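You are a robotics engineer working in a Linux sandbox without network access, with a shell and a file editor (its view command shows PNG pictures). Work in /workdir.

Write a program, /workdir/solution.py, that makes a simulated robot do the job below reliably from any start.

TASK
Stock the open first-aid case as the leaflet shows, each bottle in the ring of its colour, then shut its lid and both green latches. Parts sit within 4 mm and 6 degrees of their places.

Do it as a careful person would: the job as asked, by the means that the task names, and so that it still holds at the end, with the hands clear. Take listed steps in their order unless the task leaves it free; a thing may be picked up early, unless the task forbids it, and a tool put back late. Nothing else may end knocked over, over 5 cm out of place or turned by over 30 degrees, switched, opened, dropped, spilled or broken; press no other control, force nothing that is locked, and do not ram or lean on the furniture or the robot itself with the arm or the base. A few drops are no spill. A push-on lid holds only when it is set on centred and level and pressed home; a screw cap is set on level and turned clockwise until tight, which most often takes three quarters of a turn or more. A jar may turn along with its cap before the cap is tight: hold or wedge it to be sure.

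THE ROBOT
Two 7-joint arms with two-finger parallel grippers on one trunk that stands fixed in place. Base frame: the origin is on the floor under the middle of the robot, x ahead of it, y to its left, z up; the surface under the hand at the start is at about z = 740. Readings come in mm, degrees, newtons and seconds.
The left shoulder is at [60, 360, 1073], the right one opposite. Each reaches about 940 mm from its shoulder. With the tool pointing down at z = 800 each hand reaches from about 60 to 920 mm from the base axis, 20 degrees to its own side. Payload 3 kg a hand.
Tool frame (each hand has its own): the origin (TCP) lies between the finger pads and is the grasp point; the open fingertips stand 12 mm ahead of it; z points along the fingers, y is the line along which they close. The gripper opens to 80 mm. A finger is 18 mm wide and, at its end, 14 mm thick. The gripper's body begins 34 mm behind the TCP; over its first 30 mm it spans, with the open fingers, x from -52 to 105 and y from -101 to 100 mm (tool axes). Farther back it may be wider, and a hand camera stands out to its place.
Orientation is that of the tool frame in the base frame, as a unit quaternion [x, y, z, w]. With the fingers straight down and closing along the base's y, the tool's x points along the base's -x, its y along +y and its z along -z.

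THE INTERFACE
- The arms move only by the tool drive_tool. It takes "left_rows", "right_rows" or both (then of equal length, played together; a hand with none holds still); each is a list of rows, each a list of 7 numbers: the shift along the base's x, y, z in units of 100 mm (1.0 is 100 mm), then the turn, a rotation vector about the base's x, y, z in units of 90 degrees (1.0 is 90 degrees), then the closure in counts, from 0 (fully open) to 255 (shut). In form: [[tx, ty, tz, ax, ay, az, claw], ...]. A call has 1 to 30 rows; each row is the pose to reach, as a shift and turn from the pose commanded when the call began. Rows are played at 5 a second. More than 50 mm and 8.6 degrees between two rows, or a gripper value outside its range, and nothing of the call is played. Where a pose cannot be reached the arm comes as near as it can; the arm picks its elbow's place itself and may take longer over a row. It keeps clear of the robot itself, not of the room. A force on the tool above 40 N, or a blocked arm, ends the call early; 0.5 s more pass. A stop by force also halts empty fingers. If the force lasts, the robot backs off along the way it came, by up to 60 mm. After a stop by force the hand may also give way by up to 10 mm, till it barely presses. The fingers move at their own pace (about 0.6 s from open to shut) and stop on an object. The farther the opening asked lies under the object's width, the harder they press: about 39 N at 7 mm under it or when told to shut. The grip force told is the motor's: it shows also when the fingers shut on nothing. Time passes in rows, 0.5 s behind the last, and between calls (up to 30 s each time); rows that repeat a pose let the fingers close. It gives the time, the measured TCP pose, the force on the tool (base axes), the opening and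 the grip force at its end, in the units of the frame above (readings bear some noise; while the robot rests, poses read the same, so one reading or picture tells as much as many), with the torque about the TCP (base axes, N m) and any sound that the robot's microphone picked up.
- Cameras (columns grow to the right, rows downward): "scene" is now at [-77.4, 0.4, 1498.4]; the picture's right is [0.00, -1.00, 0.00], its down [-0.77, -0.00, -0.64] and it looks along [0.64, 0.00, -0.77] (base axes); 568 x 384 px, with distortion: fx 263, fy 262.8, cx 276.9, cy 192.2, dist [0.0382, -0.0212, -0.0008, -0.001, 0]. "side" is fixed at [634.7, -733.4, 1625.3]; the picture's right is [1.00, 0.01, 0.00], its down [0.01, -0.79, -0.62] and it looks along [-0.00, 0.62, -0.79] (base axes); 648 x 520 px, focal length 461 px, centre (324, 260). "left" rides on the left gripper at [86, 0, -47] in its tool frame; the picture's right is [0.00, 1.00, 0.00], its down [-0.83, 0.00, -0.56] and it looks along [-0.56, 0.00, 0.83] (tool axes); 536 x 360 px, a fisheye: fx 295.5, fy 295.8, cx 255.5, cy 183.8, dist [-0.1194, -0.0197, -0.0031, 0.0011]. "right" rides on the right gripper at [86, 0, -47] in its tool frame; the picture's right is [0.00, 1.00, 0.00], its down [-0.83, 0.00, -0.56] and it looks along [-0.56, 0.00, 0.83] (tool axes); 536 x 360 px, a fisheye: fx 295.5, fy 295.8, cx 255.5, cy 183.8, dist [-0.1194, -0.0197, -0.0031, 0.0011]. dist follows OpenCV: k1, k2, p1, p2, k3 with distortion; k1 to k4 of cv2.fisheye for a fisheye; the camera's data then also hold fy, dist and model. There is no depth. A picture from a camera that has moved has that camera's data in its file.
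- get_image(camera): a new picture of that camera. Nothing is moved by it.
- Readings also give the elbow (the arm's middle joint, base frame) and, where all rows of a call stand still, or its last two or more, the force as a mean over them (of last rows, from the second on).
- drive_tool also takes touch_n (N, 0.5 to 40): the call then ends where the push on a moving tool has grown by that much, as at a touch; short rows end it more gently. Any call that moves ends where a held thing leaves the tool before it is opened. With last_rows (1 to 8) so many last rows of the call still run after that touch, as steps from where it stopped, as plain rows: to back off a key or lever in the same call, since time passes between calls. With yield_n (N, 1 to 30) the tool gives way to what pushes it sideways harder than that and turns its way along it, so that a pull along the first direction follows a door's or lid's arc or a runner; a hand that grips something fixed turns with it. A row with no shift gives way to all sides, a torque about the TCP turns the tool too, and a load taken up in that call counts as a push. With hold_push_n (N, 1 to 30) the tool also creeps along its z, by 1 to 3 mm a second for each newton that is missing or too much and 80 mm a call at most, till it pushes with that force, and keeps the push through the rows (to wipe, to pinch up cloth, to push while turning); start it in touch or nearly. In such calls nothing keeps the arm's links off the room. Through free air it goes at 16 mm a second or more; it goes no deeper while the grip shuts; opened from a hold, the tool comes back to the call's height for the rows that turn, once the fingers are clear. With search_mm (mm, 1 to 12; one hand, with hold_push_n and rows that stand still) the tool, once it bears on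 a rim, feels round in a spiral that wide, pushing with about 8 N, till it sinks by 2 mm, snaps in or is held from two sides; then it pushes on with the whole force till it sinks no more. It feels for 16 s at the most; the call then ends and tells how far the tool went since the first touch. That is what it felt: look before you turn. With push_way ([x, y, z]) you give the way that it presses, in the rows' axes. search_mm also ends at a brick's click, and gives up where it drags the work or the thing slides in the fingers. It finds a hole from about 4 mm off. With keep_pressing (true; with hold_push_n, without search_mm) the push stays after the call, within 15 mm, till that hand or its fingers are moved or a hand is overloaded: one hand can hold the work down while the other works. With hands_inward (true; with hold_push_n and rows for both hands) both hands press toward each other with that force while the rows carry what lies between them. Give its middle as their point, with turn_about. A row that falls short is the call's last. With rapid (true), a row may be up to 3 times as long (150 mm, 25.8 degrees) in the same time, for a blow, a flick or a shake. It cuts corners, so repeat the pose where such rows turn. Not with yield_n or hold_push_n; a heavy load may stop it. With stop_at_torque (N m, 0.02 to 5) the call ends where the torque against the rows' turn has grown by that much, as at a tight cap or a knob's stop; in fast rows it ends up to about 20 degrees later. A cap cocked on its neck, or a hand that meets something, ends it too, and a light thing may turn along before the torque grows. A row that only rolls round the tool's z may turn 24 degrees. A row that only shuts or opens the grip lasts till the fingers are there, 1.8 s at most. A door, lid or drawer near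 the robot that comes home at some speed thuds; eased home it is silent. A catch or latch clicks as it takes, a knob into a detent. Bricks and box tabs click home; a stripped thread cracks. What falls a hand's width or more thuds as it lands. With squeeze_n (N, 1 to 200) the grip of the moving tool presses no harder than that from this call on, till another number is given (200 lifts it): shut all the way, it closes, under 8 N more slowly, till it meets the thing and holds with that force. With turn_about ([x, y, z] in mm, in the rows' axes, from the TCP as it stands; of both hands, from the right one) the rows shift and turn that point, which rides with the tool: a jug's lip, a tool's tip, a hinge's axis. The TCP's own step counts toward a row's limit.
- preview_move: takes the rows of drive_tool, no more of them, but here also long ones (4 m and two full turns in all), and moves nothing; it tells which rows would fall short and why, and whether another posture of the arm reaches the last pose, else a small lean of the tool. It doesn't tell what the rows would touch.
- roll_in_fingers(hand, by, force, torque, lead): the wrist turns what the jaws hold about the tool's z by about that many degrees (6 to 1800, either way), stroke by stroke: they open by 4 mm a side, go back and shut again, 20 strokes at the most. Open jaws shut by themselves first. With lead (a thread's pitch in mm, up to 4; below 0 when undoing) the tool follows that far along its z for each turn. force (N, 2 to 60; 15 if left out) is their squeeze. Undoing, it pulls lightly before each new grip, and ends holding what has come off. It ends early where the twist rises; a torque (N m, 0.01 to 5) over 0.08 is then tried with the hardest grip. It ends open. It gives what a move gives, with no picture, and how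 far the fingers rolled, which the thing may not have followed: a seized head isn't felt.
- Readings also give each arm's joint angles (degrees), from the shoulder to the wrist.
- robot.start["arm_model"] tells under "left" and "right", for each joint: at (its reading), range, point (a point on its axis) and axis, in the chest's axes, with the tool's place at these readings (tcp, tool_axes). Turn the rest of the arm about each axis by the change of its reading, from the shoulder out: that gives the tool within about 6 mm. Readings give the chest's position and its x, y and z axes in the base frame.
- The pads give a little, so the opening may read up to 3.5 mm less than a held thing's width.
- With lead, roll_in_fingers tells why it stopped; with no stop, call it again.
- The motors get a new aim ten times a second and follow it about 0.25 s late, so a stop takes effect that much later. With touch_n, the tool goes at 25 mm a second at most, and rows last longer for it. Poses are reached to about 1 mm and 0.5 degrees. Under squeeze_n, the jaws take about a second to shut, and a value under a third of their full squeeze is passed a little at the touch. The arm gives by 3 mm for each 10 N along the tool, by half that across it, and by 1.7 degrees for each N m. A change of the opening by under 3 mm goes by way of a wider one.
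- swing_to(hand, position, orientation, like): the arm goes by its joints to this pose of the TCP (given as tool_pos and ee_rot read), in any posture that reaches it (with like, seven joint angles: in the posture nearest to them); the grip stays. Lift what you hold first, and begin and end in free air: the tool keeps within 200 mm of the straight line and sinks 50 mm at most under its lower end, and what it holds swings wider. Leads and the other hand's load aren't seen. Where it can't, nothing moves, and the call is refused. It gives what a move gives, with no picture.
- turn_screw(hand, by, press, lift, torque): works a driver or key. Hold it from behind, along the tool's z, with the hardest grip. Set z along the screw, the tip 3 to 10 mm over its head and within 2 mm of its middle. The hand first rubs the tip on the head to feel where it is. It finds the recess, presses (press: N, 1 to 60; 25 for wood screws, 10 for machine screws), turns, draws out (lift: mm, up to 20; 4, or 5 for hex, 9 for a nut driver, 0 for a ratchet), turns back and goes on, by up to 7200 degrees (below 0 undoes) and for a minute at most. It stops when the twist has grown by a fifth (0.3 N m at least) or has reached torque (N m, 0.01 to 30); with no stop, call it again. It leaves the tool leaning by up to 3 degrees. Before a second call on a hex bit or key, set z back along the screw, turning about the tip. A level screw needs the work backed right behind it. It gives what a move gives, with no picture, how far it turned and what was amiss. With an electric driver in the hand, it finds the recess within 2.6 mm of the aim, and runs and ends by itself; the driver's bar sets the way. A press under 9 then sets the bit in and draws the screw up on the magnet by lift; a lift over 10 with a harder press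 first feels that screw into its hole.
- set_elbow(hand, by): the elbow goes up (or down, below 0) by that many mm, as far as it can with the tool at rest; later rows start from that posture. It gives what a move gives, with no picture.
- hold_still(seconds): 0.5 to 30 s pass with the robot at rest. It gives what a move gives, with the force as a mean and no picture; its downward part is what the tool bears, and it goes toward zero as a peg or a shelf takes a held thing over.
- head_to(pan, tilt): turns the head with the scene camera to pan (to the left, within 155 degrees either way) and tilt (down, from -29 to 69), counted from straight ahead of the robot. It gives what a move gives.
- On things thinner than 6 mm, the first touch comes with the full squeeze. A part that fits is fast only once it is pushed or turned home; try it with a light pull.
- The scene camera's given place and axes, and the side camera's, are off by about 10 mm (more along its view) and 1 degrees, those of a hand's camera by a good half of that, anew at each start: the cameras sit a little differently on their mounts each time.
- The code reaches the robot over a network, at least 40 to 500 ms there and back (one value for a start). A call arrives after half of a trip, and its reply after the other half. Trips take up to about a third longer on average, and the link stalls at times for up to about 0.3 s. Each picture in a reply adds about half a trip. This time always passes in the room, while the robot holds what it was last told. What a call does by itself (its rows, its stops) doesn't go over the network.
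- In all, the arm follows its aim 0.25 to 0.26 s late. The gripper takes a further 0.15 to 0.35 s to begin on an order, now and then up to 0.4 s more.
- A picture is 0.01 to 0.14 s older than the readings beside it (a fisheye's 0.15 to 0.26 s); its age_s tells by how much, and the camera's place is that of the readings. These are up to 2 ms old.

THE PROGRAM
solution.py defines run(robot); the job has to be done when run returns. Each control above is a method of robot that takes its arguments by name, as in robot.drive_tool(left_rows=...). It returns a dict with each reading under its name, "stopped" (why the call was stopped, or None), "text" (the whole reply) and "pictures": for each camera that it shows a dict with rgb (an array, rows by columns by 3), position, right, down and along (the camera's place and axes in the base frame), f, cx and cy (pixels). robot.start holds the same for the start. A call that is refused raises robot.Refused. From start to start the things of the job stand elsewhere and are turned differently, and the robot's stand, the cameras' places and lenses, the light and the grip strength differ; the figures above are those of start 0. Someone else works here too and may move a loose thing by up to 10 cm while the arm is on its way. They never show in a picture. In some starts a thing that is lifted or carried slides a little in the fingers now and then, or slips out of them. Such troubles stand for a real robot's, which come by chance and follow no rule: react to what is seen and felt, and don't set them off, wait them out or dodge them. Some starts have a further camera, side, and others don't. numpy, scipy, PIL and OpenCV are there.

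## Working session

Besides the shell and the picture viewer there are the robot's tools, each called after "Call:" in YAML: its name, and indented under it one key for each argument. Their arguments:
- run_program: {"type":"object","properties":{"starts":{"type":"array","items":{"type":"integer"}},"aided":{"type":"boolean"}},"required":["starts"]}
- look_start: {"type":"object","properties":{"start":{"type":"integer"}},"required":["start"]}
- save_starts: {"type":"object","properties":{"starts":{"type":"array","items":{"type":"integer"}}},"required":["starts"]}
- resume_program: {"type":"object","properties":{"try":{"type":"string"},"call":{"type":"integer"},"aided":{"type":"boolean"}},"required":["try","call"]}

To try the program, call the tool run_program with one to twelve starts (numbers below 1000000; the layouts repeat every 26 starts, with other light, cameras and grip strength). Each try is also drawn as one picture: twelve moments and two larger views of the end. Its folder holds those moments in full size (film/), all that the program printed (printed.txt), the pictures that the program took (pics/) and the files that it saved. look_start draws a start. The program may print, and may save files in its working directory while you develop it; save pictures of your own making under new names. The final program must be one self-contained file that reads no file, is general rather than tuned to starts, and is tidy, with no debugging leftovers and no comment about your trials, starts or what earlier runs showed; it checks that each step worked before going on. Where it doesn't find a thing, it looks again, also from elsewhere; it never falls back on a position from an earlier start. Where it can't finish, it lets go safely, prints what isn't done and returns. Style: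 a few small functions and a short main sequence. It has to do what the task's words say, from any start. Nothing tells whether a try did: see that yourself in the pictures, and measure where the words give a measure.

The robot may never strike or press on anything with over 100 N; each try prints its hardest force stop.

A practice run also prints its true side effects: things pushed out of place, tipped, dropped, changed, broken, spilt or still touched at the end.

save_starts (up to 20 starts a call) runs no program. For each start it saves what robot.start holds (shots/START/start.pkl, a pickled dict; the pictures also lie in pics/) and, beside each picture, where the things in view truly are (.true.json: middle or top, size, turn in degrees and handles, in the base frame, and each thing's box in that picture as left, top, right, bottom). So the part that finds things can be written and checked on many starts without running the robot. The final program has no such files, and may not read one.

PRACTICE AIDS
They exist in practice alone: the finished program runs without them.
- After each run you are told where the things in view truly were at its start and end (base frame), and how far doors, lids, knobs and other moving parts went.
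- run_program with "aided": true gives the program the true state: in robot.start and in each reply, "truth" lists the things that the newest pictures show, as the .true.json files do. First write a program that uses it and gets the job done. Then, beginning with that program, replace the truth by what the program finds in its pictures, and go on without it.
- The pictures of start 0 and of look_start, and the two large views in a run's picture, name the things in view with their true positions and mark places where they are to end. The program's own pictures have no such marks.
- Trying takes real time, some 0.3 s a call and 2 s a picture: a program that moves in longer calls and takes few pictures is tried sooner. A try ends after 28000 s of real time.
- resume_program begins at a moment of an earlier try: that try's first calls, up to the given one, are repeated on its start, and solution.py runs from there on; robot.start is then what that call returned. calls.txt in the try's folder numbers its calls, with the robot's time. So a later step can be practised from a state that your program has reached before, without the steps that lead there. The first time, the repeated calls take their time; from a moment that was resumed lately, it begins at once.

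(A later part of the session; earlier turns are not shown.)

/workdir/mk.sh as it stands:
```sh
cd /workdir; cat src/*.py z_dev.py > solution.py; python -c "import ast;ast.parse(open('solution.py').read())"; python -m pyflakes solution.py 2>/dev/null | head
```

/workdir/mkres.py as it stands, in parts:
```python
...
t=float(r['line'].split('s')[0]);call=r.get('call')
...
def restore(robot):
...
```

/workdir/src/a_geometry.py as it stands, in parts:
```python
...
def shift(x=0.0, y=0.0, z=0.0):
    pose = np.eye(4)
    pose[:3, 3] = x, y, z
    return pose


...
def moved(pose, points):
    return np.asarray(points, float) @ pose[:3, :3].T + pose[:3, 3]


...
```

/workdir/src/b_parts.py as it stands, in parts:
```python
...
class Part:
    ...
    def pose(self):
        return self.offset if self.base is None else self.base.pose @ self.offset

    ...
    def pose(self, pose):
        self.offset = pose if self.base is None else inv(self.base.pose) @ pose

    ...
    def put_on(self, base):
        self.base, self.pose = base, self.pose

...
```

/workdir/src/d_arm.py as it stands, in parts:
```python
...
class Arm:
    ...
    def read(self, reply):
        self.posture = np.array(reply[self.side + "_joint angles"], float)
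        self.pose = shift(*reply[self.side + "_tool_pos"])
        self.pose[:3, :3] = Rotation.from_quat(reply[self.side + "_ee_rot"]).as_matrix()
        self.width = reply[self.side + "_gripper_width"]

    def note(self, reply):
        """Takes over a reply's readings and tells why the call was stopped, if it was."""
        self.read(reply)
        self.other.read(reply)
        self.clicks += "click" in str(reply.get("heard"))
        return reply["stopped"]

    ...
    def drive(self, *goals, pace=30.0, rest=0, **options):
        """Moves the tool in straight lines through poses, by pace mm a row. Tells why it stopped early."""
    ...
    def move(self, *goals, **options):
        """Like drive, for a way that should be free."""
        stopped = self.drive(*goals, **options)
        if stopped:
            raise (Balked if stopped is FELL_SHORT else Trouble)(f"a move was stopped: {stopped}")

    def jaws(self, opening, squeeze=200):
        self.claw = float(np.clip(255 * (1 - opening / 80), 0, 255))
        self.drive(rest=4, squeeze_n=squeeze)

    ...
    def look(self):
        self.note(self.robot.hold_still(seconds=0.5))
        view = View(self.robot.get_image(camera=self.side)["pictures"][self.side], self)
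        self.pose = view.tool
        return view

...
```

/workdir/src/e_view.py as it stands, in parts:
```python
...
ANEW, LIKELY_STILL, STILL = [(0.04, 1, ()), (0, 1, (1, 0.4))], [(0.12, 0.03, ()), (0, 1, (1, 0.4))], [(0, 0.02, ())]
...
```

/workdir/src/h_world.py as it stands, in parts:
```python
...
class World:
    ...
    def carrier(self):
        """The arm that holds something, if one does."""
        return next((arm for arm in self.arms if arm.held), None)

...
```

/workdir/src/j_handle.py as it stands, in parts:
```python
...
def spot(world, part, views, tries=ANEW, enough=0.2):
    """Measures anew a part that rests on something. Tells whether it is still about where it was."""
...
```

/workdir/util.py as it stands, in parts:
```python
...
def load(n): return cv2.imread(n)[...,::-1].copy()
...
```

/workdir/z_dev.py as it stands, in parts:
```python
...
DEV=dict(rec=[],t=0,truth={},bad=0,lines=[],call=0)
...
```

```bash
cd /workdir && cat z_dev.py; cat ev.py; cat lg.sh; cat mkres.py; cat dev.py | head -30
```

```text
import pickle,time,traceback
np.set_printoptions(suppress=True,precision=1,linewidth=200)
DEV=dict(rec=[],t=0,truth={},bad=0,lines=[],call=0)
class Counted:
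    def __init__(s,r): s.r=r;s.start=r.start;s.Refused=r.Refused
    def __getattr__(s,n): DEV['call']+=1;return getattr(s.r,n)
def fmt(a):
    if isinstance(a,np.ndarray): return '['+' '.join(f'{x:.1f}' for x in a)+']'
    return f'{a:.2f}' if isinstance(a,(float,np.floating)) else str(a)
def log(tag,part,views,*a):
    if tag=='world': DEV['w']=part;return
    w=DEV['w'];e=''
    if DEV['truth'] and tag in('spot','insp','over','down','load','seek') and part.offset is not None:
        ws=part.name.split();c=[t for t in DEV['truth'] if all(x in t['name'] for x in ws)]
        m=moved(part.pose,(0,2.5,40)) if part.name=='case' else part.middle
        if c and tag not in('over','down'): e=' err'+fmt(min((m-t['centre'] for t in c),key=norm))
    line=f"{DEV['t']:.0f}s #{len(DEV['rec'])} {tag} {part.name} "+' '.join(map(fmt,a))+e;DEV['lines'].append(line)
    parts=[w.case,w.rack,w.lid,*w.latches,*w.items]
    DEV['rec'].append(dict(line=line,tag=tag,idx=parts.index(part) if part in parts else None,views=[v.meta for v in views],poses=[None if p.offset is None else p.pose for p in parts] if w.case.offset is not None else None,
        lost=[p.lost for p in parts],bases=[parts.index(p.base) if p.base in parts else getattr(p.base,'side',None) for p in parts],arms=[(x.posture,x.pose,x.width,x.mount,x.white) for x in w.arms],truth=DEV['truth'],lid=(w.lid_angle,w.latch_angles),call=DEV['call'],aims=[(x.aim,x.claw) for x in w.arms]))
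    if tag.isupper() and not DROP and line.split(' ',2)[2]!=DEV.get('last'): print(line[:110].replace('TROUBLE case','!'));DEV['last']=line.split(' ',2)[2]
    if tag in('TROUBLE','seek'):
        DEV['bad']+=1
        if DEV['bad']>MAXBAD: raise RuntimeError('dev stop')
MAXBAD=32;MAXREAL=2400
_note=Arm.note
def note(self,reply):
    DEV['t']=reply['time_s']
    for l in reply['text'].splitlines():
        if l.startswith('heard'): DEV['lines'].append(f"{DEV['t']:.0f}s {l}")
    if reply['stopped']: DEV['lines'].append(f"{DEV['t']:.0f}s stopped: {reply['stopped']} w={reply[self.side+'_gripper_width']} at {reply[self.side+'_tool_pos']}")
    return _note(self,reply)
Arm.note=note
def look(self):
    self.note(self.robot.hold_still(seconds=0.5));r=self.robot.get_image(camera=self.side);DEV['truth']=r.get('truth') or {}
    p=r['pictures'][self.side];view=View(p,self);view.meta=dict(pic=p,side=self.side,pose=self.pose,width=self.width,other=(self.other.pose,self.other.width),t=DEV['t']);self.pose=view.tool
    DEV.setdefault('views',[]).append(view.meta);return view
Arm.look=look
DROP=0.0
def inject(arm,goal):
    it=arm.held
    if it is None or not DROP: DEV['carry']=None;return
    if 'rng' not in DEV:
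        DEV['rng']=np.random.default_rng(int(abs(np.array(arm.robot.start['left_ft_force']+arm.robot.start['right_tool_pos'])@[1e4,1e5,1e6,10,100,1000]))+SEED);DEV['first']=DEV['rng'].choice(FIRSTS)
    rng=DEV['rng']
    if DEV.get('carry') is not it:
        DEV['carry']=it;DEV['count']=rng.integers(2,10) if DEV['w'].items.index(it)>=DEV['first'] and rng.random()<DROP and it not in DEV.setdefault('dropped',[]) else -1
    DEV['count']-=1
    if DEV['count']==0:
        DEV['dropped'].append(it);v=step_to(arm.aim,goal)[:3];v=unit(v)*min(norm(v)/6,12)
        if v[2]<0: v[2]=0
        log('drop',it,[],it.middle-UP*TABLE,moved(inv(DEV['w'].case.pose),it.middle))
        arm.claw=255*max(1-(arm.width+7)/80,0);_drive(arm,shift(*v*3)@arm.aim,pace=max(norm(v),1),rest=6);arm.claw=255.0;_drive(arm,rest=4)
        if not holds(arm,it.width): raise Trouble('dropped '+it.name)
_drive,_swing=Arm.drive,Arm.swing
def drive(self,*g,**k):
    if g and (self.held or not self.other.held): inject(self,g[-1])
    return _drive(self,*g,**k)
def swing(self,q,insist):
    if self.held: inject(self,self.chain.tool(q))
    return _swing(self,q,insist)
Arm.drive,Arm.swing=drive,swing
DROP=0.0;SEED=0;FIRSTS=[0,0,2,4,5,9,10,12]
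_run=run
def run(robot):
    t0=time.time();c0=time.process_time()
    import signal
    def late(*a): raise TimeoutError('dev time')
    try: signal.signal(signal.SIGALRM,late);signal.alarm(MAXREAL)
    except Exception as e: print('no alarm',e)
    try: _run(Counted(robot))
    except RuntimeError as e: print(e)
    except Exception: print("".join(l for l in traceback.format_exc().splitlines(True) if "^^" not in l)[-450:])
    w=DEV['w'];print('END',round(DEV['t']),'real',round(time.time()-t0),'cpu',round(time.process_time()-c0),'open:',[i.name for i in w.items if not i.seated][:3])
    open('log.txt','w').write('\n'.join(DEV['lines'])+'\n');pickle.dump(dict(rec=DEV['rec'],views=DEV.get('views'),furniture=w.furniture,worktop=w.worktop,start={k:v for k,v in DEV.get('start',robot.start).items() if k!='pictures'}),open('rec.pkl','wb'))
import glob,re,sys
t0,t1=(int(sys.argv[2]),int(sys.argv[3])) if len(sys.argv)>2 else (0,1e9)
def sh(n): return ''.join(w[:3] for w in n.split()[:1])
for f in sorted(glob.glob(f'runs/{sys.argv[1]}*/log.txt')):
    out=[]
    for l in open(f):
        m=re.match(r'(\d+)s #(\d+) (\w+) (case|tray|left|right|\w+ \w+) ?(.*)',l)
        if not m or not t0<=int(m[1])<=t1: continue
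        t,k,tag,n,r=m.groups();a=r.split()
        if tag=='drop': out.append(f'\n  {t}s DROP {sh(n)}')
        elif tag=='seek':
            b=re.match(r'(\w+) ([\d.]+) \[.*?\] ([\d.]+) (\w+)',r);out.append(f"#{k}{sh(n)}:{'LOST' if b[1]=='True' else 'seat' if b[4]=='True' else 't%d'%float(b[3])}{b[2][1:]}")
        elif tag=='plan' and a[1]!='direct': out.append(a[1])
        elif tag=='TROUBLE' and 'dropped' not in r: out.append('!'+' '.join(a[-4:])[:22] if 'stopped' not in r else '!'+('left' if 'left the' in r else 'touch' if 'force' in r else r[-20:])+f'#{k}')
        elif tag in('meet','refused','missed','drag','way'): out.append(tag[:3])
        elif tag=='insp': out.append('+'+sh(n))
    o=[]
    for x in out:
        if o and o[-1][0]==x: o[-1][1]+=1
        else: o.append([x,1])
    s=' '.join(x if c==1 else f'{x}*{c}' for x,c in o)
    print(f[5:16],'\n'.join(l[:int(sys.argv[4]) if len(sys.argv)>4 else 190] for l in s.split('\n')))
# usage: lg.sh run from to
awk -v a=$2 -v b=$3 '{t=$1+0} t>=a&&t<=b' /workdir/runs/*$1/log.txt | sed 's/-0\.0/0/g; s/ 0\.0/ 0/g; s/stopped: stopped in row [0-9]* ([a-z ]*): the force on the tool changed.* w=/touch w=/; s/; the commanded pose[^=]*w=/ w=/' | cut -c1-${4:-140}
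"""mkres.py RUN K [extra.py]: builds a solution.py that restores the world of record K; prints the call to resume at"""
import sys,pickle,glob,base64,zlib,os,numpy as np
d=sorted(glob.glob(f'/workdir/runs/*{sys.argv[1]}'))[-1];D=pickle.load(open(d+'/rec.pkl','rb'));r=dict(D['rec'][int(sys.argv[2])]);r['views']=r['truth']=None
t=float(r['line'].split('s')[0]);call=r.get('call')
if call is None: print([l.strip() for l in open(d+'/calls.txt') if abs(float(l.split()[1])-t)<1.1])
else: print('call',call)
st={k:v for k,v in D['start'].items() if k not in('truth',)}
blob=base64.b64encode(zlib.compress(pickle.dumps((r,D['furniture'].astype(np.float32),D['worktop'],st)))).decode()
os.system('sh /workdir/mk.sh')
open('/workdir/solution.py','a').write(f'''

def restore(robot):
    import base64,zlib,types
    r,fur,top,st=pickle.loads(zlib.decompress(base64.b64decode("{blob}")))
    w=World(types.SimpleNamespace(start=st));w.furniture,w.worktop=fur.astype(float),top;DEV['w']=w;DEV['start']=st;DEV['call']=r.get('call') or 0
    parts=[w.case,w.rack,w.lid,*w.latches,*w.items];arms={{a.side:a for a in w.arms}}
    for a,(q,T,wd,m,wh) in zip(w.arms,r['arms']): a.robot,a.posture,a.pose,a.aim,a.width,a.mount,a.white=robot,q,T,T,wd,m,wh;a.claw=max(255*(1-wd/80),0)
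    for p,T,l in zip(parts,r['poses'],r['lost']): p.base,p.offset,p.lost=None,T,l
    for p,b in zip(parts,r['bases']):
        if b is not None:
            p.put_on(arms[b] if isinstance(b,str) else parts[b])
            if isinstance(b,str): arms[b].held=p;arms[b].claw=255.
    for a,aim in zip(w.arms,r.get('aims',())): a.aim,a.claw=aim
    w.lid_angle,w.latch_angles=r['lid']
    for it in w.items: it.check_seat()
    return w
def _run(robot):
    world=restore(robot)
    work(world);withdraw(world);print(undone(world))
'''+(open(sys.argv[3]).read() if sys.argv[3:] else ''))
import os;os.environ["OMP_NUM_THREADS"]=os.environ["OPENBLAS_NUM_THREADS"]="1"
import sys,time,types
from util import *
np.set_printoptions(suppress=True,precision=2,linewidth=200)
for f in sorted(glob.glob('/workdir/src/*.py')): exec(compile(open(f).read(),f,'exec'))
class FakeArm:
    def __init__(s,side): s.side=side;s.mount=CAMERA.copy();s.width=80;s.wood=None;s.other=types.SimpleNamespace(pose=shift(0,0,5000),width=80)
def views_of(S,arms=None):
    P=pickle.load(open(f'/workdir/data/{S}.pkl','rb'));arms=arms or {h:FakeArm(h) for h in('left','right')};V=[]
    for c in P:
        if c['side'] in arms:
            A=arms[c['side']];A.pose=c['tool'];A.other.pose=shift(0,0,5000);v=View(c,A);v.tag=c['tag'];V.append(v)
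    return V,arms
def tpose(t):
    T=shift(*t['centre'][:2],t['foot_top_z'][0])@turn(z=t['yaw'])
    if 'case' in t['name']: T=T@shift(y=-2.5)
    if 'gauze' in t['name']: T=shift(*t['centre'])@turn(z=t['yaw'])@turn(x=90)
    return T
def draw(v,parts,k=2,others=None,crop=False,gain=1.3):
    im=np.clip(up(v.rgb,k)*gain,0,255).astype(np.uint8);U=[]
    for p in parts:
        u=v.project(moved(p.pose,v.edges(p,[o for o in (others or parts) if o is not p])[0]));U.append(u)
        for q in u: cv2.circle(im,tuple(np.round((q+.5)*k-.5).astype(int)),1 if k!=2 else 1,(255,0,0),-1)
    if crop:
        u=np.vstack(U)
        if not len(u): return im[:10,:10]
        lo=np.maximum(u.min(0)*k-20,0).astype(int);hi=(u.max(0)*k+20).astype(int);im=im[lo[1]:hi[1],lo[0]:hi[0]]
    return im[::-1,::-1].copy()
SH={'first-aid case':CASE,'low divider':Shape(block('green',0,0,(0,42),79,1.5)),'tall divider':Shape(block('green',0,0,(0,68),79,1.5)),
 'chest syrup carton':CARTON,'blue wipes pack':WIPES,'spirit bottle':bottle_shape('white',21.5,116),'lotion bottle':bottle_shape('yellow',21.5,98),
```

```bash
cd /workdir && sh lg.sh 029_start56 250 900 150 | head -60; grep -n "class Item" -A75 src/b_parts.py
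```

```text
250s #30 spot case 0.41 [0.2 -0.1 0 0 0 -0.3] err[0.2 0.5 0.2]
250s #31 side low divider [0.2 -0.1 0 0 0 -0.3]
250s #32 load low divider 0.58 0.59 [-1.1 -0.1 -1.0 0.1 0 0.1] err[0.4 -0.5 -1.6]
260s touch w=2.5 at [628.1, -8.4, 855.7]
265s #33 met low divider [-51.8 -0.5 75.3] [-0.2 0.1 2.2] [-1.7 -0.2 0.1] [-0.5 2.2 2.2]
279s #34 spot case 0.33 [0.0 0 0 0 0 0] err[0.0 0.6 0.2]
280s #35 spot case 0.38 [-0.6 1.2 0 0 0 0.8] err[-0.6 1.7 0.2]
280s #36 side low divider [-0.6 1.2 0 0 0 0.8]
280s #37 load low divider 0.55 0.56 [-0.3 0 0.3 0.1 -0.7 0] err[-0.8 0 0.1]
280s #38 down low divider 72 8.70 [-0.7 -0.1 0 0 0 0.1] -1.08 2.14
290s #39 spot case 0.40 [0.3 0.1 0 0 0 0.2] err[0.3 0.7 0.2]
290s #40 insp low divider 0.56 0.71 [0.2 -1.8 0 0 0 -0.2] [1.8 0.2] 0.93 err[2.0 -0.3 0.2]
290s #41 plan wipes pack left direct 20.99 [0.0 0 29.9]
312s #42 spot wipes pack 0.65 [0.5 -0.4 0 0 0 0.1] err[-0.1 0.6 0.4]
317s #43 spot wipes pack 0.56 [-0.1 -0.1 0 0 0 0] err[-0.2 0.5 0.4]
323s #44 grip wipes pack 51.30 [1.1 -0.2 -0.2 -0.1 0.1 0] 199
333s #45 spot case 0.59 [0.0 0 0 0 0 0] err[0.3 0.8 0.2]
333s #46 load wipes pack 0.68 0.68 [0.0 0 0 0 0 0] err[-0.4 0.4 0]
339s #47 spot case 0.40 [-0.1 -0.1 0 0 0 0.1] err[0.3 0.7 0.2]
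339s #48 load wipes pack 0.77 0.77 [0.1 0 0 0 0.1 0] err[0.0 0.3 -0.4]
348s #49 spot case 0.50 [-0.1 -0.1 0 0 0 0] err[0.2 0.6 0.2]
348s #50 load wipes pack 0.76 0.76 [0.1 0 0 0 0.1 0] err[0.1 0.6 -0.1]
348s #51 down wipes pack 2 37.50 [0.0 0 0 0 0 0] -0.22 0.68
356s #52 spot case 0.48 [0.9 4.6 0 0 0 0.7] err[0.1 1.2 0.2]
356s #53 insp wipes pack 0.69 0.84 [-4.3 0.4 0 0 0 -2.2] [6.2 2.2] 0.78 err[-0.3 0 0.7]
398s #54 spot syrup carton 0.57 [0.9 -1.3 0 0 0 0.1] err[0.4 -0.2 0]
406s touch w=0.0 at [630.3, 566.6, 792.2]
410s #55 drag syrup carton [0.0 -45.0 0 0 0 0] None
413s #56 spot syrup carton 0.37 [1.8 13.4 0 0 0 -1.5] err[0.2 0.2 0]
413s #57 plan syrup carton left direct 23.61 [0.0 0 41.1]
451s #58 spot syrup carton 0.55 [-0.9 0.3 0 0 0 -0.6] err[-0.7 0.5 0]
455s #59 spot syrup carton 0.41 [0.3 -0.5 0 0 0 -0.3] err[-0.4 0 0]
461s #60 grip syrup carton 50.50 [0.6 -0.4 0.1 -0.1 -0.1 -0.1] 191
474s #61 spot case 0.64 [-0.7 0.8 0 0 0 -1.3] err[-0.6 2.1 0.2]
474s #62 load syrup carton 0.69 0.69 [-0.1 0 0.1 0.1 0 -0.1] err[0 -0.1 -0.3]
480s #63 spot case 0.22 [0 -0.1 0 0 0 0] err[-0.6 2.1 0.2]
480s #64 load syrup carton 0.76 0.76 [0.1 0 0 0 0 0] err[0.5 0 0.4]
490s #65 spot case 0.24 [0.0 0 0 0 0 0] err[-0.6 2.0 0.2]
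490s #66 load syrup carton 0.79 0.79 [0.1 0 0 0.1 0.1 0] err[0.1 0 -0.7]
490s #67 down syrup carton 2 28.11 [0.0 0 0 0 0 0] 03 0.87
498s #68 spot case 0.43 [0.8 -3.7 0 0 0 0.9] err[0.1 0.3 0.2]
498s #69 insp syrup carton 0.70 0.85 [3.6 2.0 0 0 0 0] [6.2 0] 0.75 err[0.5 0.5 0.3]
517s #70 spot syrup carton 0.64 [-1.4 -0.1 0 0 0 0.3] err[-0.9 0.4 0.3]
525s touch w=0.0 at [661.2, -39.2, 796.1]
528s #71 drag syrup carton [1.4 -6.0 0 0 0 0] None
531s #72 spot case 0.39 [-0.1 -0.2 0 0 0 0.1] err[0.0 0.1 0.2]
531s #73 spot syrup carton 0.65 [0.3 2.5 0 0 0 -0.4] err[-1.1 0.6 0.3]
587s #74 spot case 0.50 [0.0 0.2 0 0 0 -0.2] err[0.0 0.3 0.2]
587s #75 seek wipes pack False 0.77 [-0.3 1.3 -6.3] 05 False err[-0.7 0.1 0.7]
587s #76 TROUBLE case the wipes pack cannot be found or got at
637s #77 spot case 0.49 [-0.1 0.1 0 0 0 0] err[-0.1 0.4 0.2]
637s #78 seek wipes pack False 0.77 [-0.2 0 -6.3] 05 False err[-0.9 0.1 0.7]
637s #79 TROUBLE case the wipes pack cannot be found or got at
687s #80 spot case 0.49 [0.1 0.1 0 0 0 0] err[0.0 0.5 0.2]
687s #81 seek wipes pack False 0.78 [0.1 0.2 -6.3] 05 False err[-0.8 0.2 0.7]
687s #82 TROUBLE case the wipes pack cannot be found or got at
737s #83 spot case 0.48 [0.1 -0.2 0 0 0 0] err[0.1 0.3 0.2]
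737s #84 seek wipes pack False 0.76 [0.0 -0.2 -6.3] 05 False err[-0.8 0 0.7]
737s #85 TROUBLE case the wipes pack cannot be found or got at
787s #86 spot case 0.49 [0.1 0.2 0 0 0 0] err[0.1 0.5 0.2]
208:class Item(Part):
209-    """A thing to stock. It belongs at a seat in its host, and looks the same when turned by any of its twins.
210-    Where the fingers have no room at the seat, it may be let go up to drop mm higher and leeway mm along
211-    the host's x. It may be picked up tipped by play degrees."""
212-
213-    def __init__(self, name, shape, host, seat, twins, width, holds, lies=ONE_WAY, drop=0, leeway=0.0, play=0.0):
214-        super().__init__(name, shape)
215-        self.host, self.seat, self.twins, self.width, self.lies = host, seat, twins, width, lies
216-        self.drop, self.round, self.grips = drop, len(twins) >= len(ROUND), pitched(holds, width)
217-        self.seated, self.doubted, self.tries, self.shoves = False, False, 0, 0
218-        self.berths = [shift(aside) @ seat @ twin for aside in {0.0, leeway} for twin in twins]
219-        self.takes = [(abs(tip), twin @ turn(x=tip)) for tip in {0.0, play, -play} for twin in twins]
220-
221-    @property
222-    def grip(self):
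223-        """The grip by which it is held."""
224-        return Grip(0, inv(self.offset), self.width)
225-
226-    @property
227-    def tilt(self):
228-        """By how much it leans from the way that it is to lie."""
229-        return min(angle((self.pose @ twin @ inv(self.lies[0]))[:3, 2], UP) for twin in self.twins)
230-
231-    def miss(self):
232-        """How far the item is from its seat, in mm and in degrees."""
233-        seat = self.host.pose @ self.seat
234-        if self.round:
235-            tilt = min(angle((seat @ twin)[:3, 2], self.pose[:3, 2]) for twin in self.twins)
236-        else:
237-            tilt = min(norm(step_to(seat @ twin, self.pose)[3:]) for twin in self.twins)
238-        return np.array([norm(moved(seat, self.shape.middle) - self.middle), tilt])
239-
240-    def check_seat(self):
241-        self.seated = not self.lost and self.base is self.host and (self.miss() < (3.0, 4.5)).all()
242-
243-
244-def either_end(height, ways=ROUND):
245-    return ways + [shift(z=height) @ turn(x=180) @ twin for twin in ways]
246-
247-
248-def on_side(radius, height):
249-    return shift(z=radius) @ turn(x=90) @ shift(z=-height / 2)
250-
251-
252-def leaflet_steps(case):
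253-    """The things to stock, step by step as the leaflet shows them."""
254-    def divider(name, x, height):
255-        holds = [(abs(along) / 12, shift(along, 0, height - 2) @ downward()) for along in (0, 25, -25, 50, -50, 68, -68)]
256-        return Item(name, Shape(block("green", 0, 0, (0, height), 79, 1.5)), case, shift(x, 0, 4) @ turn(z=90),
257-                    either_end(height, TWO_WAYS), 3, holds, ONE_WAY + [on_side(1.5, height)], drop=22, play=3.5)
258-
259-    def pack(name, shape, x, leeway):
260-        holds = [(abs(along) / 8, shift(0, along, shape.size[2] + 1) @ downward(90)) for along in (0, 20, -20)]
261-        return Item(name, shape, case, shift(x, 0, 4), TWO_WAYS, 52, holds, drop=36, leeway=leeway)
262-
263-    def holder(name, shape, seat, x, height):
264-        return Item(name, shape, case, seat, ONE_WAY, 14, [(0, shift(x, 0, height) @ twin @ downward()) for twin in ROUND])
265-
266-    def bottle(name, colour, radius, height):
267-        return Item(name + " bottle", bottle_shape(colour, radius, height), carrier, shift(*RINGS[colour][:2], 4), ROUND,
268-                    26, [(0, shift(z=height - 8) @ downward())], ONE_WAY + [on_side(radius, height)])
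269-
270-    def gauze(x):
271-        holds = [(abs(along) / 8, turn(x=-90) @ shift(0, along, 5) @ downward(90)) for along in (0, 20, -20, 40, -40)]
272-        return Item("gauze bandage", GAUZE, tray, shift(x, 0, 4) @ on_side(14, 0), either_end(0), 28, holds,
273-                    [on_side(14, 0)], drop=28, leeway=2.0)
274-
275-    def roll(name, shape, y, z, grip_height, drop):
276-        width, _, height = shape.size
277-        return Item(name + " roll", shape, tray, shift(53, y, z), either_end(height), width,
278-                    [(0, shift(z=grip_height) @ downward())], ONE_WAY + [on_side(width / 2, height)], drop=drop)
279-
280-    carrier = holder("bottle carrier", CARRIER, shift(86.2, 0, 4), 0, 74)
281-    tray = holder("tray", TRAY, shift(TRAY_X, 0, TRAY_Z), 14, 52)
282-    tapes = ("blue", roll_shape("blue"), 50), ("pink", roll_shape("pink"), -50)
283-    return [[divider("low divider", -52, 42), divider("tall divider", 34, 68)],
```

```bash
cd /workdir && sed -n 1,207p src/b_parts.py | grep -n -i -E "wipes|carton|CASE =|TRAY_" ; sed -n 283,290p src/b_parts.py; for d in runs/028* runs/029*; do echo -n "${d#runs/} "; grep -A2 -E "down (wipes|syrup)" $d/log.txt | sed -E 's/.*down (\w+) \w+ [0-9]+ ([0-9.-]+).*/| \1 \2/; s/.*spot case [0-9.]+ \[([^ ]+) ([^ ]+) .* ([^ ]+)\] err.*/k(\1 \2 \3)/; s/.*insp.*\] (\[[^]]*\]) [0-9.]+ .*/m\1/' | grep -v '^--' | tr '\n' ' ' | cut -c1-200; echo; done
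```

```text
131:TRAY_PIECES = (
137:TRAY_X, TRAY_Z = -53.5, 48
138:CASE, TRAY = Shape(*CASE_PIECES), Shape(*TRAY_PIECES)
139:CASE_WITH_TRAY = Shape(*CASE_PIECES, *[block(colour, x + TRAY_X, y, (low + TRAY_Z, high + TRAY_Z), *rest)
140:                                       for colour, (x, y, low, high, *rest) in TRAY_PIECES])
147:CARTON = Shape(block("teal", 0, 0, (0, 39.9), 26, 71), block("white", 0, 8, (39.9, 40.1), 26, 16.5),
149:WIPES = Shape(block("blue", 0, 0, (0, 21.4), 25.5, 59.9, 3), block("blue", 0, 0, (21.4, 27), 26, 61.2, 4),
    return [[divider("low divider", -52, 42), divider("tall divider", 34, 68)],
            [pack("syrup carton", CARTON, -95, 2.2), pack("wipes pack", WIPES, -9, -1.8)], [carrier],
            [bottle("iodine", "brown", 16.5, 88), bottle("saline", "blue", 16.5, 96),
             bottle("lotion", "yellow", 21.5, 98), bottle("spirit", "white", 21.5, 116)],
            [tray], [gauze(-16), gauze(-56)], [roll(*tape, 4, 20, 26) for tape in tapes],
            [roll(*tape, 28.6, 20, 6) for tape in tapes] + [roll("beige", BANDAGE, 0, 4, 42, 4)]]


028_start59 | syrup 26 k(5.3 1.0 -0.3) m[5.9 0.4] | wipes 34 k(0.0 -0.1 -0.0) m[5.2 0.4] 

028_start61 | syrup 20 k(6.0 0.7 -0.5) m[6.6 0.5] | wipes 34 k(0.2 -0.1 -0.0) m[1.9 0.1] 

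028_start66 | syrup 24 k(-1.1 -5.3 -0.4) m[5.9 0.6] | wipes 34 k(0.9 1.6 0.0) m[3.7 0.1] 

028_start67 
028_start68 | syrup 24 k(-0.2 2.2 -0.3) m[4.7 0.1] | wipes 34 k(-0.6 -1.9 0.2) m[4.1 0.4] 

028_start69 | syrup 24 k(-1.0 6.3 -0.7) m[7.5 0.6] | wipes 36 k(0.3 -3.4 0.4) m[2.5 0.3] 

028_start70 | syrup 30 k(-5.2 -2.0 -0.6) m[6.3 0.3] | wipes 34 k(3.6 -0.2 0.4) m[1.6 0.2] 

028_start71 | syrup 24 k(-3.5 -1.8 -0.2) m[5.8 0.4] 

028_start73 | syrup 24 k(-0.7 2.2 -0.0) m[3.7 0.1] | wipes 34 k(-0.8 -4.2 0.3) m[0.9 0.5] 

028_start74 | syrup 26 k(1.0 -3.6 -0.3) m[5.8 0.3] | wipes 36 k(-0.1 -0.2 -0.2) m[1.5 0.0] 

028_start75 | syrup 26 k(-0.3 0.1 -0.0) m[2.5 0.2] | wipes 32 k(4.1 0.0 0.5) m[1.4 2.3] 

028_start76 | syrup 28 k(-4.7 -3.2 -0.5) m[7.1 0.7] | wipes 34 k(4.8 1.3 0.3) m[5.6 0.3] 

029_start54 | syrup 27.92 k(4.6 -0.4 -0.2) m[6.1 0.6] | wipes 35.48 k(0.1 0.5 0.1) m[1.8 0.1] 

029_start55 | syrup 26.01 k(3.9 4.3 -0.3) m[5.9 0.2] | wipes 37.49 k(-3.4 -2.6 0.3) m[1.8 0.3] 

029_start56 | wipes 37.50 k(0.9 4.6 0.7) m[6.2 2.2] | syrup 28.11 k(0.8 -3.7 0.9) m[6.2 0.0] 

029_start58 | syrup 27.91 k(5.0 -0.2 -0.3) m[5.9 0.5] | wipes 34.51 k(-3.3 0.5 0.3) m[1.0 0.1] 

029_start61 | syrup 27.92 k(4.6 0.3 -0.2) m[6.1 0.6] | wipes 34.44 k(-3.9 0.6 0.4) m[1.8 0.0] 

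029_start62 | syrup 26.02 k(-3.3 -0.1 -0.3) m[5.4 0.0] | wipes 35.71 k(3.2 -0.3 0.4) m[1.3 3.9] 

029_start63 | syrup 27.90 k(0.4 4.7 -0.2) m[5.8 0.5] | wipes 35.50 k(-0.2 0.1 -0.0) m[1.1 0.1] 

029_start64 | syrup 28.50 k(-4.4 -1.3 -0.3) m[6.1 0.4] | wipes 37.50 k(-0.3 -0.2 0.1) m[1.7 0.0] 

029_start65 | syrup 27.91 k(6.1 -1.8 -0.4) m[6.6 0.4] | wipes 35.49 k(-3.6 1.3 0.4) m[2.3 0.0] 

029_start72 | syrup 22.51 k(-5.4 -0.6 -0.4) m[6.1 0.2] | wipes 35.51 k(3.2 -0.3 0.4) m[3.1 2.6] 

029_start77 | syrup 27.92 k(0.5 -0.1 -0.2) m[2.7 0.5] | wipes 35.48 k(-5.2 0.6 0.5) m[1.7 1.4] 

029_start79 | syrup 28.47 k(-3.8 -3.9 -0.1) m[6.1 0.2] | wipes 37.50 k(2.7 2.3 0.1) m[1.8 0.2] 
```

```bash
cd /workdir && cat v2.py; python v2.py 029_start56:50 029_start56:52:0 029_start56:52:1 029_start56:66 2>&1 | tail -3
```

```text
from rp import *
import dev;dev.log=lambda *a:None
ims=[]
for a in sys.argv[1:]:
    n,k,*j=a.split(':');R=Run(n);w,p,V=R.at(int(k));print(R.rec[int(k)]['line'])
    for v in (V if not j else [V[int(x)] for x in j]):
        im=(v.rgb*1.2).clip(0,255).astype(np.uint8)
        for q in [p]+(w.latches if R.rec[int(k)]['tag']=='lid' else []):
            if q.offset is not None:
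                for u in v.project(moved(q.pose,v.edges(q,w.solids(q))[0])): im[min(max(int(round(u[1])),0),359),min(max(int(round(u[0])),0),535)]=(255,0,0)
        ims.append(im[::-1,::-1])
from PIL import Image
n=2 if len(ims) in(2,4) else min(len(ims),3)
while len(ims)%n: ims.append(ims[0]*0)
Image.fromarray(np.vstack([np.hstack(ims[i:i+n]) for i in range(0,len(ims),n)])).save('v1.png')
356s #52 spot case 0.48 [0.9 4.6 0.0 0.0 0.0 0.7] err[0.1 1.2 0.2]
356s #52 spot case 0.48 [0.9 4.6 0.0 0.0 0.0 0.7] err[0.1 1.2 0.2]
490s #66 load syrup carton 0.79 0.79 [0.1 -0.0 0.0 0.1 0.1 0.0] err[0.1 0.0 -0.7]
```

View /workdir/v1.png

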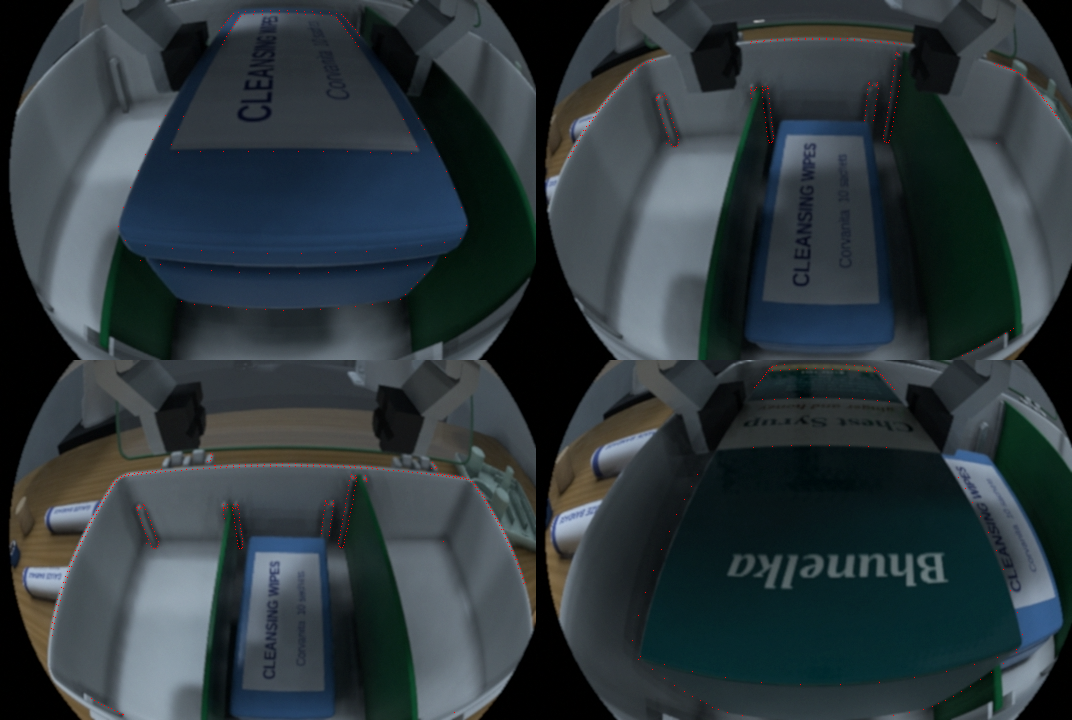

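```bash
cd /workdir && cat > t15.py <<'E'
from rp import *
for d in sorted(glob.glob('runs/029*')):
    R=pickle.load(open(d+'/rec.pkl','rb'))['rec'];out=[]
    for k,r in enumerate(R):
        if r['tag']=='down' and ('wipes' in r['line'] or 'syrup' in r['line']):
            s=0 if r['bases'][r['idx']]=='left' else 1
            c=lambda r:[np.array(t['centre']) for t in r['truth'] if 'case' in t['name']][0]
            out.append(f"{r['line'].split()[3]} w {r['arms'][s][2]} -> {R[k+1]['arms'][s][2]} claw {R[k+1]['aims'][s][1]:.1f} kick {norm(c(R[k+1])-c(r)):.1f}")
    print(d[5:],out)
E
python t15.py; sed -n 1,3p runs/029_start56/calls.txt; python mkres.py 029_start56 67
```

```text
029_start54 ['syrup w 50.4 -> 55.7 claw 77.8 kick 5.0', 'wipes w 50.9 -> 55.2 claw 77.8 kick 0.0']
029_start55 ['syrup w 50.6 -> 55.6 claw 77.8 kick 6.4', 'wipes w 51.4 -> 55.6 claw 77.8 kick 5.0']
029_start56 ['wipes w 51.3 -> 55.2 claw 77.8 kick 4.1', 'syrup w 50.5 -> 55.4 claw 77.8 kick 2.0']
029_start58 ['syrup w 51.1 -> 55.2 claw 77.8 kick 5.0', 'wipes w 51.7 -> 55.6 claw 77.8 kick 3.2']
029_start61 ['syrup w 50.7 -> 55.2 claw 77.8 kick 5.0', 'wipes w 51.1 -> 55.1 claw 77.8 kick 4.1']
029_start62 ['syrup w 50.9 -> 56.1 claw 77.8 kick 3.0', 'wipes w 51.3 -> 55.4 claw 77.8 kick 4.0']
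029_start63 ['syrup w 51.1 -> 56.0 claw 77.8 kick 4.0', 'wipes w 51.4 -> 55.5 claw 77.8 kick 0.0']
029_start64 ['syrup w 51.1 -> 55.9 claw 77.8 kick 5.1', 'wipes w 51.4 -> 55.3 claw 77.8 kick 0.0']
029_start65 ['syrup w 50.8 -> 55.9 claw 77.8 kick 6.1', 'wipes w 51.3 -> 55.2 claw 77.8 kick 4.1']
029_start72 ['syrup w 50.9 -> 55.7 claw 77.8 kick 6.1', 'wipes w 51.5 -> 55.5 claw 77.8 kick 4.0']
029_start77 ['syrup w 50.5 -> 55.8 claw 77.8 kick 1.0', 'wipes w 50.9 -> 55.0 claw 77.8 kick 5.1']
029_start79 ['syrup w 50.8 -> 55.7 claw 77.8 kick 5.0', 'wipes w 51.3 -> 55.4 claw 77.8 kick 3.6']
1 1.7 s drive_tool
2 3.3 s drive_tool
3 5.6 s swing_to
call 246
```

```bash
cd /workdir && cat > x_rel.py <<'E'
def _run(robot):
    w=restore(robot);arm=w.carrier();it=arm.held
    rel=inv(w.case.pose)@arm.aim
    def at(x,z):
        T=rel.copy();T[0,3]=x;T[2,3]=z;return w.case.pose@T
    arm.move(at(rel[0,3],110),pace=8);arm.move(at(-12,110),pace=8)
    def ramp(ws,**k):
        rows=[[0,0,0,0,0,0,255*(1-x/80)] for x in ws];arm.claw=rows[-1][6]
        arm.note(robot.drive_tool(**{arm.side+'_rows':rows},**k))
    V={'A':lambda:arm.jaws(55.6),
       'B':lambda:(arm.jaws(0,3),arm.jaws(55.6,3)),
       'C':lambda:ramp(list(np.linspace(44,55.6,20))+[55.6]*3),
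       'D':lambda:arm.jaws(57),
       'E':lambda:(arm.jaws(44),arm.jaws(55.6)),
       'F':lambda:(arm.jaws(49),arm.jaws(55.6)),
       'G':lambda:ramp(list(np.linspace(0,55.6,27))+[55.6]*3)}
    arm.held=None;it.put_on(None);it.lost=True
    for n in 'ABCDEFG'*2:
        arm.move(at(-10.8,79),pace=4,rest=2);arm.drive(at(-10.8,73.5),pace=1,rest=2,touch_n=2)
        spot(w,w.case,[arm.look()],STILL);b=w.case.pose;w0=arm.width;t0=DEV['t']
        c=lambda:np.array([t['centre'] for t in DEV['truth'] if 'case' in t['name']][0]);c0=c()
        V[n]();t1=DEV['t'];w1=arm.width
        v=arm.look();c1=c()
        w.case.pose=shift(*(c1-c0))@w.case.pose
        print(n,w0,w1,round(t1-t0,1),'kick',c1-c0,'tool x',np.round(moved(inv(b),arm.pose[:3,3]),1))
        arm.jaws(0);arm.move(shift(z=5)@arm.aim,pace=3)
E
python mkres.py 029_start56 67 x_rel.py
```

```text
call 246
```

Call:
resume_program:
  try: "029_start56"
  call: 246
  aided: true

```text
start 56: the program ran to its end; ended at 676 s after 134 calls; force stops 0; side effects: fa carton is still touched; picture: runs/030_start56/film.png
truly, at the start (base frame, mm): first-aid case middle [629.0, 44.0, 780.0], turned 84.0 degrees; low divider middle [703.0, 298.0, 767.0], turned -81.0 degrees; tall divider middle [752.0, 306.0, 780.0], turned -81.0 degrees; chest syrup carton middle [630.0, 566.0, 760.0], turned 102.0 degrees; blue wipes pack middle [727.0, 443.0, 754.0], turned 108.0 degrees; spirit bottle middle [883.0, -384.0, 798.0], turned 156.0 degrees; lotion bottle middle [711.0, -332.0, 789.0], turned 4.0 degrees; saline bottle middle [875.0, -306.0, 788.0], turned -58.0 degrees; iodine bottle middle [807.0, -306.0, 784.0], turned -46.0 degrees; bottle carrier middle [887.0, -97.0, 784.0],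 turned 15.0 degrees; sleeved gauze bandage middle [499.0, -186.0, 754.0], turned 174.0 degrees; sleeved gauze bandage middle [591.0, -189.0, 754.0], turned -179.0 degrees; pink strapping roll middle [769.0, -150.0, 752.0], turned 134.0 degrees; pink strapping roll middle [632.0, -396.0, 752.0], turned -172.0 degrees; blue strapping roll middle [547.0, -350.0, 752.0], turned -150.0 degrees; blue strapping roll middle [738.0, -253.0, 752.0], turned 162.0 degrees
truly, at the end (base frame, mm): first-aid case middle [641.0, 124.0, 780.0], turned 89.0 degrees; low divider middle [642.0, 72.0, 765.0], turned 179.0 degrees; tall divider middle [644.0, 158.0, 778.0], turned 179.0 degrees; chest syrup carton middle [642.0, 110.0, 797.0], turned -97.0 degrees; blue wipes pack middle [642.0, 100.0, 758.0], turned 89.0 degrees; spirit bottle middle [883.0, -384.0, 798.0], turned 156.0 degrees; lotion bottle middle [711.0, -332.0, 789.0], turned 4.0 degrees; saline bottle middle [875.0, -306.0, 788.0], turned -58.0 degrees; iodine bottle middle [807.0, -306.0, 784.0], turned -46.0 degrees; bottle carrier middle [887.0, -97.0, 784.0], turned 15.0 degrees; sleeved gauze bandage middle [499.0, -186.0, 754.0], turned 174.0 degrees; sleeved gauze bandage middle [591.0, -189.0, 754.0], turned -179.0 degrees; pink strapping roll middle [769.0, -150.0, 752.0], turned 134.0 degrees; pink strapping roll middle [632.0, -396.0, 752.0], turned -172.0 degrees; blue strapping roll middle [547.0, -350.0, 752.0], turned -150.0 degrees; blue strapping roll middle [738.0, -253.0, 752.0], turned 162.0 degrees
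A 50.6 55.5 1.8 kick [1. 7. 0.] tool x [-10.1   0.7  74.4]
B 50.6 55.0 4.2 kick [1. 6. 0.] tool x [-11.    0.5  73.3]
C 50.4 55.7 6.6 kick [1. 7. 0.] tool x [-10.9   0.2  73.7]
D 50.5 56.7 2.0 kick [1. 7. 0.] tool x [-9.9  0.1 73.8]
E 50.4 55.6 3.3 kick [1. 5. 0.] tool x [-10.    0.3  74.1]
F 50.5 55.6 3.5 kick [1. 7. 0.] tool x [-10.6   1.2  74.4]
G 50.7 56.0 7.5 kick [1. 8. 0.] tool x [-9.8  0.8 74.8]
A 50.7 55.5 2.1 kick [1. 6. 0.] tool x [-11.3   1.   74.7]
B 50.3 55.4 3.5 kick [0. 6. 0.] tool x [-12.1   0.7  74.9]
C 50.6 55.8 6.6 kick [1. 4. 0.] tool x [-12.    0.4  74.9]
D 50.6 56.4 2.1 kick [1. 4. 0.] tool x [-12.1   1.2  75.1]
E 50.7 55.7 3.4 kick [0. 4. 0.] tool x [-11.5   0.2  75.3]
F 50.6 55.5 3.6 kick [0. 0. 0.] tool x [-11.4  -0.5  75.4]
G 50.4 55.9 7.3 kick [1. 6. 0.] tool x [-11.7   0.1  75.6]
END 676 real 365 cpu 1 open: ['syrup carton', 'wipes pack', 'bottle carrier']
```

```bash
cd /workdir && python - <<'E'
s=open('x_rel.py').read()
s=s.replace("for n in 'ABCDEFG'*2:","for n in [(x,55.6) for x in (-12,-13,-13,-14,-14,-15,-16,-18)]+[(-15,o) for o in (53,54,58,60,62,64)]+[(-10,54.2),(-10,54.6),(-8,55.6)]:")
s=s.replace("at(-10.8,","at(n[0],").replace("V[n]();","arm.jaws(n[1]);")
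open('x_rel.py','w').write(s)
E
python mkres.py 029_start56 67 x_rel.py
```

```text
call 246
```

Call:
resume_program:
  try: "029_start56"
  call: 246
  aided: true

```text
start 56: the program ran to its end; ended at 675 s after 155 calls; force stops 0; side effects: fa carton is still touched; picture: runs/031_start56/film.png
truly, at the start (base frame, mm): first-aid case middle [629.0, 44.0, 780.0], turned 84.0 degrees; low divider middle [703.0, 298.0, 767.0], turned -81.0 degrees; tall divider middle [752.0, 306.0, 780.0], turned -81.0 degrees; chest syrup carton middle [630.0, 566.0, 760.0], turned 102.0 degrees; blue wipes pack middle [727.0, 443.0, 754.0], turned 108.0 degrees; spirit bottle middle [883.0, -384.0, 798.0], turned 156.0 degrees; lotion bottle middle [711.0, -332.0, 789.0], turned 4.0 degrees; saline bottle middle [875.0, -306.0, 788.0], turned -58.0 degrees; iodine bottle middle [807.0, -306.0, 784.0], turned -46.0 degrees; bottle carrier middle [887.0, -97.0, 784.0], turned 15.0 degrees; sleeved gauze bandage middle [499.0, -186.0, 754.0], turned 174.0 degrees; sleeved gauze bandage middle [591.0, -189.0, 754.0], turned -179.0 degrees; pink strapping roll middle [769.0, -150.0, 752.0], turned 134.0 degrees; pink strapping roll middle [632.0, -396.0, 752.0], turned -172.0 degrees; blue strapping roll middle [547.0, -350.0, 752.0], turned -150.0 degrees; blue strapping roll middle [738.0, -253.0, 752.0], turned 162.0 degrees
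truly, at the end (base frame, mm): first-aid case middle [635.0, 85.0, 780.0], turned 87.0 degrees; low divider middle [634.0, 33.0, 765.0], turned 177.0 degrees; tall divider middle [639.0, 119.0, 778.0], turned 177.0 degrees; chest syrup carton middle [633.0, 72.0, 797.0], turned -97.0 degrees; blue wipes pack middle [636.0, 61.0, 758.0], turned 87.0 degrees; spirit bottle middle [883.0, -384.0, 798.0], turned 156.0 degrees; lotion bottle middle [711.0, -332.0, 789.0], turned 4.0 degrees; saline bottle middle [875.0, -306.0, 788.0], turned -58.0 degrees; iodine bottle middle [807.0, -306.0, 784.0], turned -46.0 degrees; bottle carrier middle [887.0, -97.0, 784.0], turned 15.0 degrees; sleeved gauze bandage middle [499.0, -186.0, 754.0], turned 174.0 degrees; sleeved gauze bandage middle [591.0, -189.0, 754.0], turned -179.0 degrees; pink strapping roll middle [769.0, -150.0, 752.0], turned 134.0 degrees; pink strapping roll middle [632.0, -396.0, 752.0], turned -172.0 degrees; blue strapping roll middle [547.0, -350.0, 752.0], turned -150.0 degrees; blue strapping roll middle [738.0, -253.0, 752.0], turned 162.0 degrees
(-12, 55.6) 50.6 55.7 2.3 kick [1. 4. 0.] tool x [-11.5   0.9  74. ]
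(-13, 55.6) 50.5 55.5 2.0 kick [0. 0. 0.] tool x [-13.1   1.2  74. ]
(-13, 55.6) 50.7 55.8 2.0 kick [0. 3. 0.] tool x [-13.1   0.9  74.5]
(-14, 55.6) 50.5 55.4 2.0 kick [0. 2. 0.] tool x [-13.9   1.5  74.1]
(-14, 55.6) 50.5 55.6 2.1 kick [0. 0. 0.] tool x [-13.    1.7  74.9]
(-15, 55.6) 50.6 55.5 2.0 kick [0. 0. 0.] tool x [-14.9   0.9  74.1]
(-16, 55.6) 50.7 55.6 2.1 kick [0. 0. 0.] tool x [-16.5   1.   74.6]
(-18, 55.6) 50.3 55.8 1.9 kick [0. 0. 0.] tool x [-17.1   0.5  74.4]
(-15, 53) 50.9 52.9 1.6 kick [0. 1. 0.] tool x [-14.4   0.4  74.6]
(-15, 54) 50.6 53.6 1.7 kick [1. 1. 0.] tool x [-15.    1.   74.7]
(-15, 58) 50.4 57.4 2.0 kick [0. 2. 0.] tool x [-14.5   1.6  74.7]
(-15, 60) 50.5 59.4 1.8 kick [0. 1. 0.] tool x [-14.9   1.1  74.8]
(-15, 62) 50.5 61.4 2.1 kick [0. 0. 0.] tool x [-15.    0.8  74.8]
(-15, 64) 50.5 64.4 1.9 kick [0. 1. 0.] tool x [-15.4   1.1  74.9]
(-10, 54.2) 50.4 54.4 1.6 kick [1. 7. 0.] tool x [-9.3  0.8 74.8]
(-10, 54.6) 50.4 54.5 2.0 kick [1. 8. 0.] tool x [-9.9  2.1 75.1]
(-8, 55.6) 50.6 55.4 2.0 kick [1. 6. 0.] tool x [-7.5  3.  76.2]
END 675 real 284 cpu 1 open: ['syrup carton', 'wipes pack', 'bottle carrier']
```

```bash
cd /workdir && python - <<'E'
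s=open('x_rel.py').read()
import re
s=re.sub(r"    for n in \[\(x,55.6\).*\n","""    def mv(ws,dz=0.1,**k):
        rows=[[0,0,dz*(i+1)/100,0,0,0,255*(1-x/80)] for i,x in enumerate(ws)];arm.claw=rows[-1][6]
        arm.note(robot.drive_tool(**{arm.side+'_rows':rows},**k));arm.aim=shift(z=dz*len(ws))@arm.aim
    V={'60':lambda:arm.jaws(60),'59':lambda:arm.jaws(59),'one':lambda:ramp([55.6]),'mv':lambda:mv([55.6]*4),'mv1':lambda:mv([55.6],1.),
       'sq':lambda:ramp([55.6]*4,squeeze_n=1),'touch':lambda:mv([55.6]*4,touch_n=1)}
    for n in [(-12,v) for v in V]*3:
""",s).replace("arm.jaws(n[1]);","V[n[1]]();")
open('x_rel.py','w').write(s)
E
python mkres.py 029_start56 67 x_rel.py
```

```text
call 246
```

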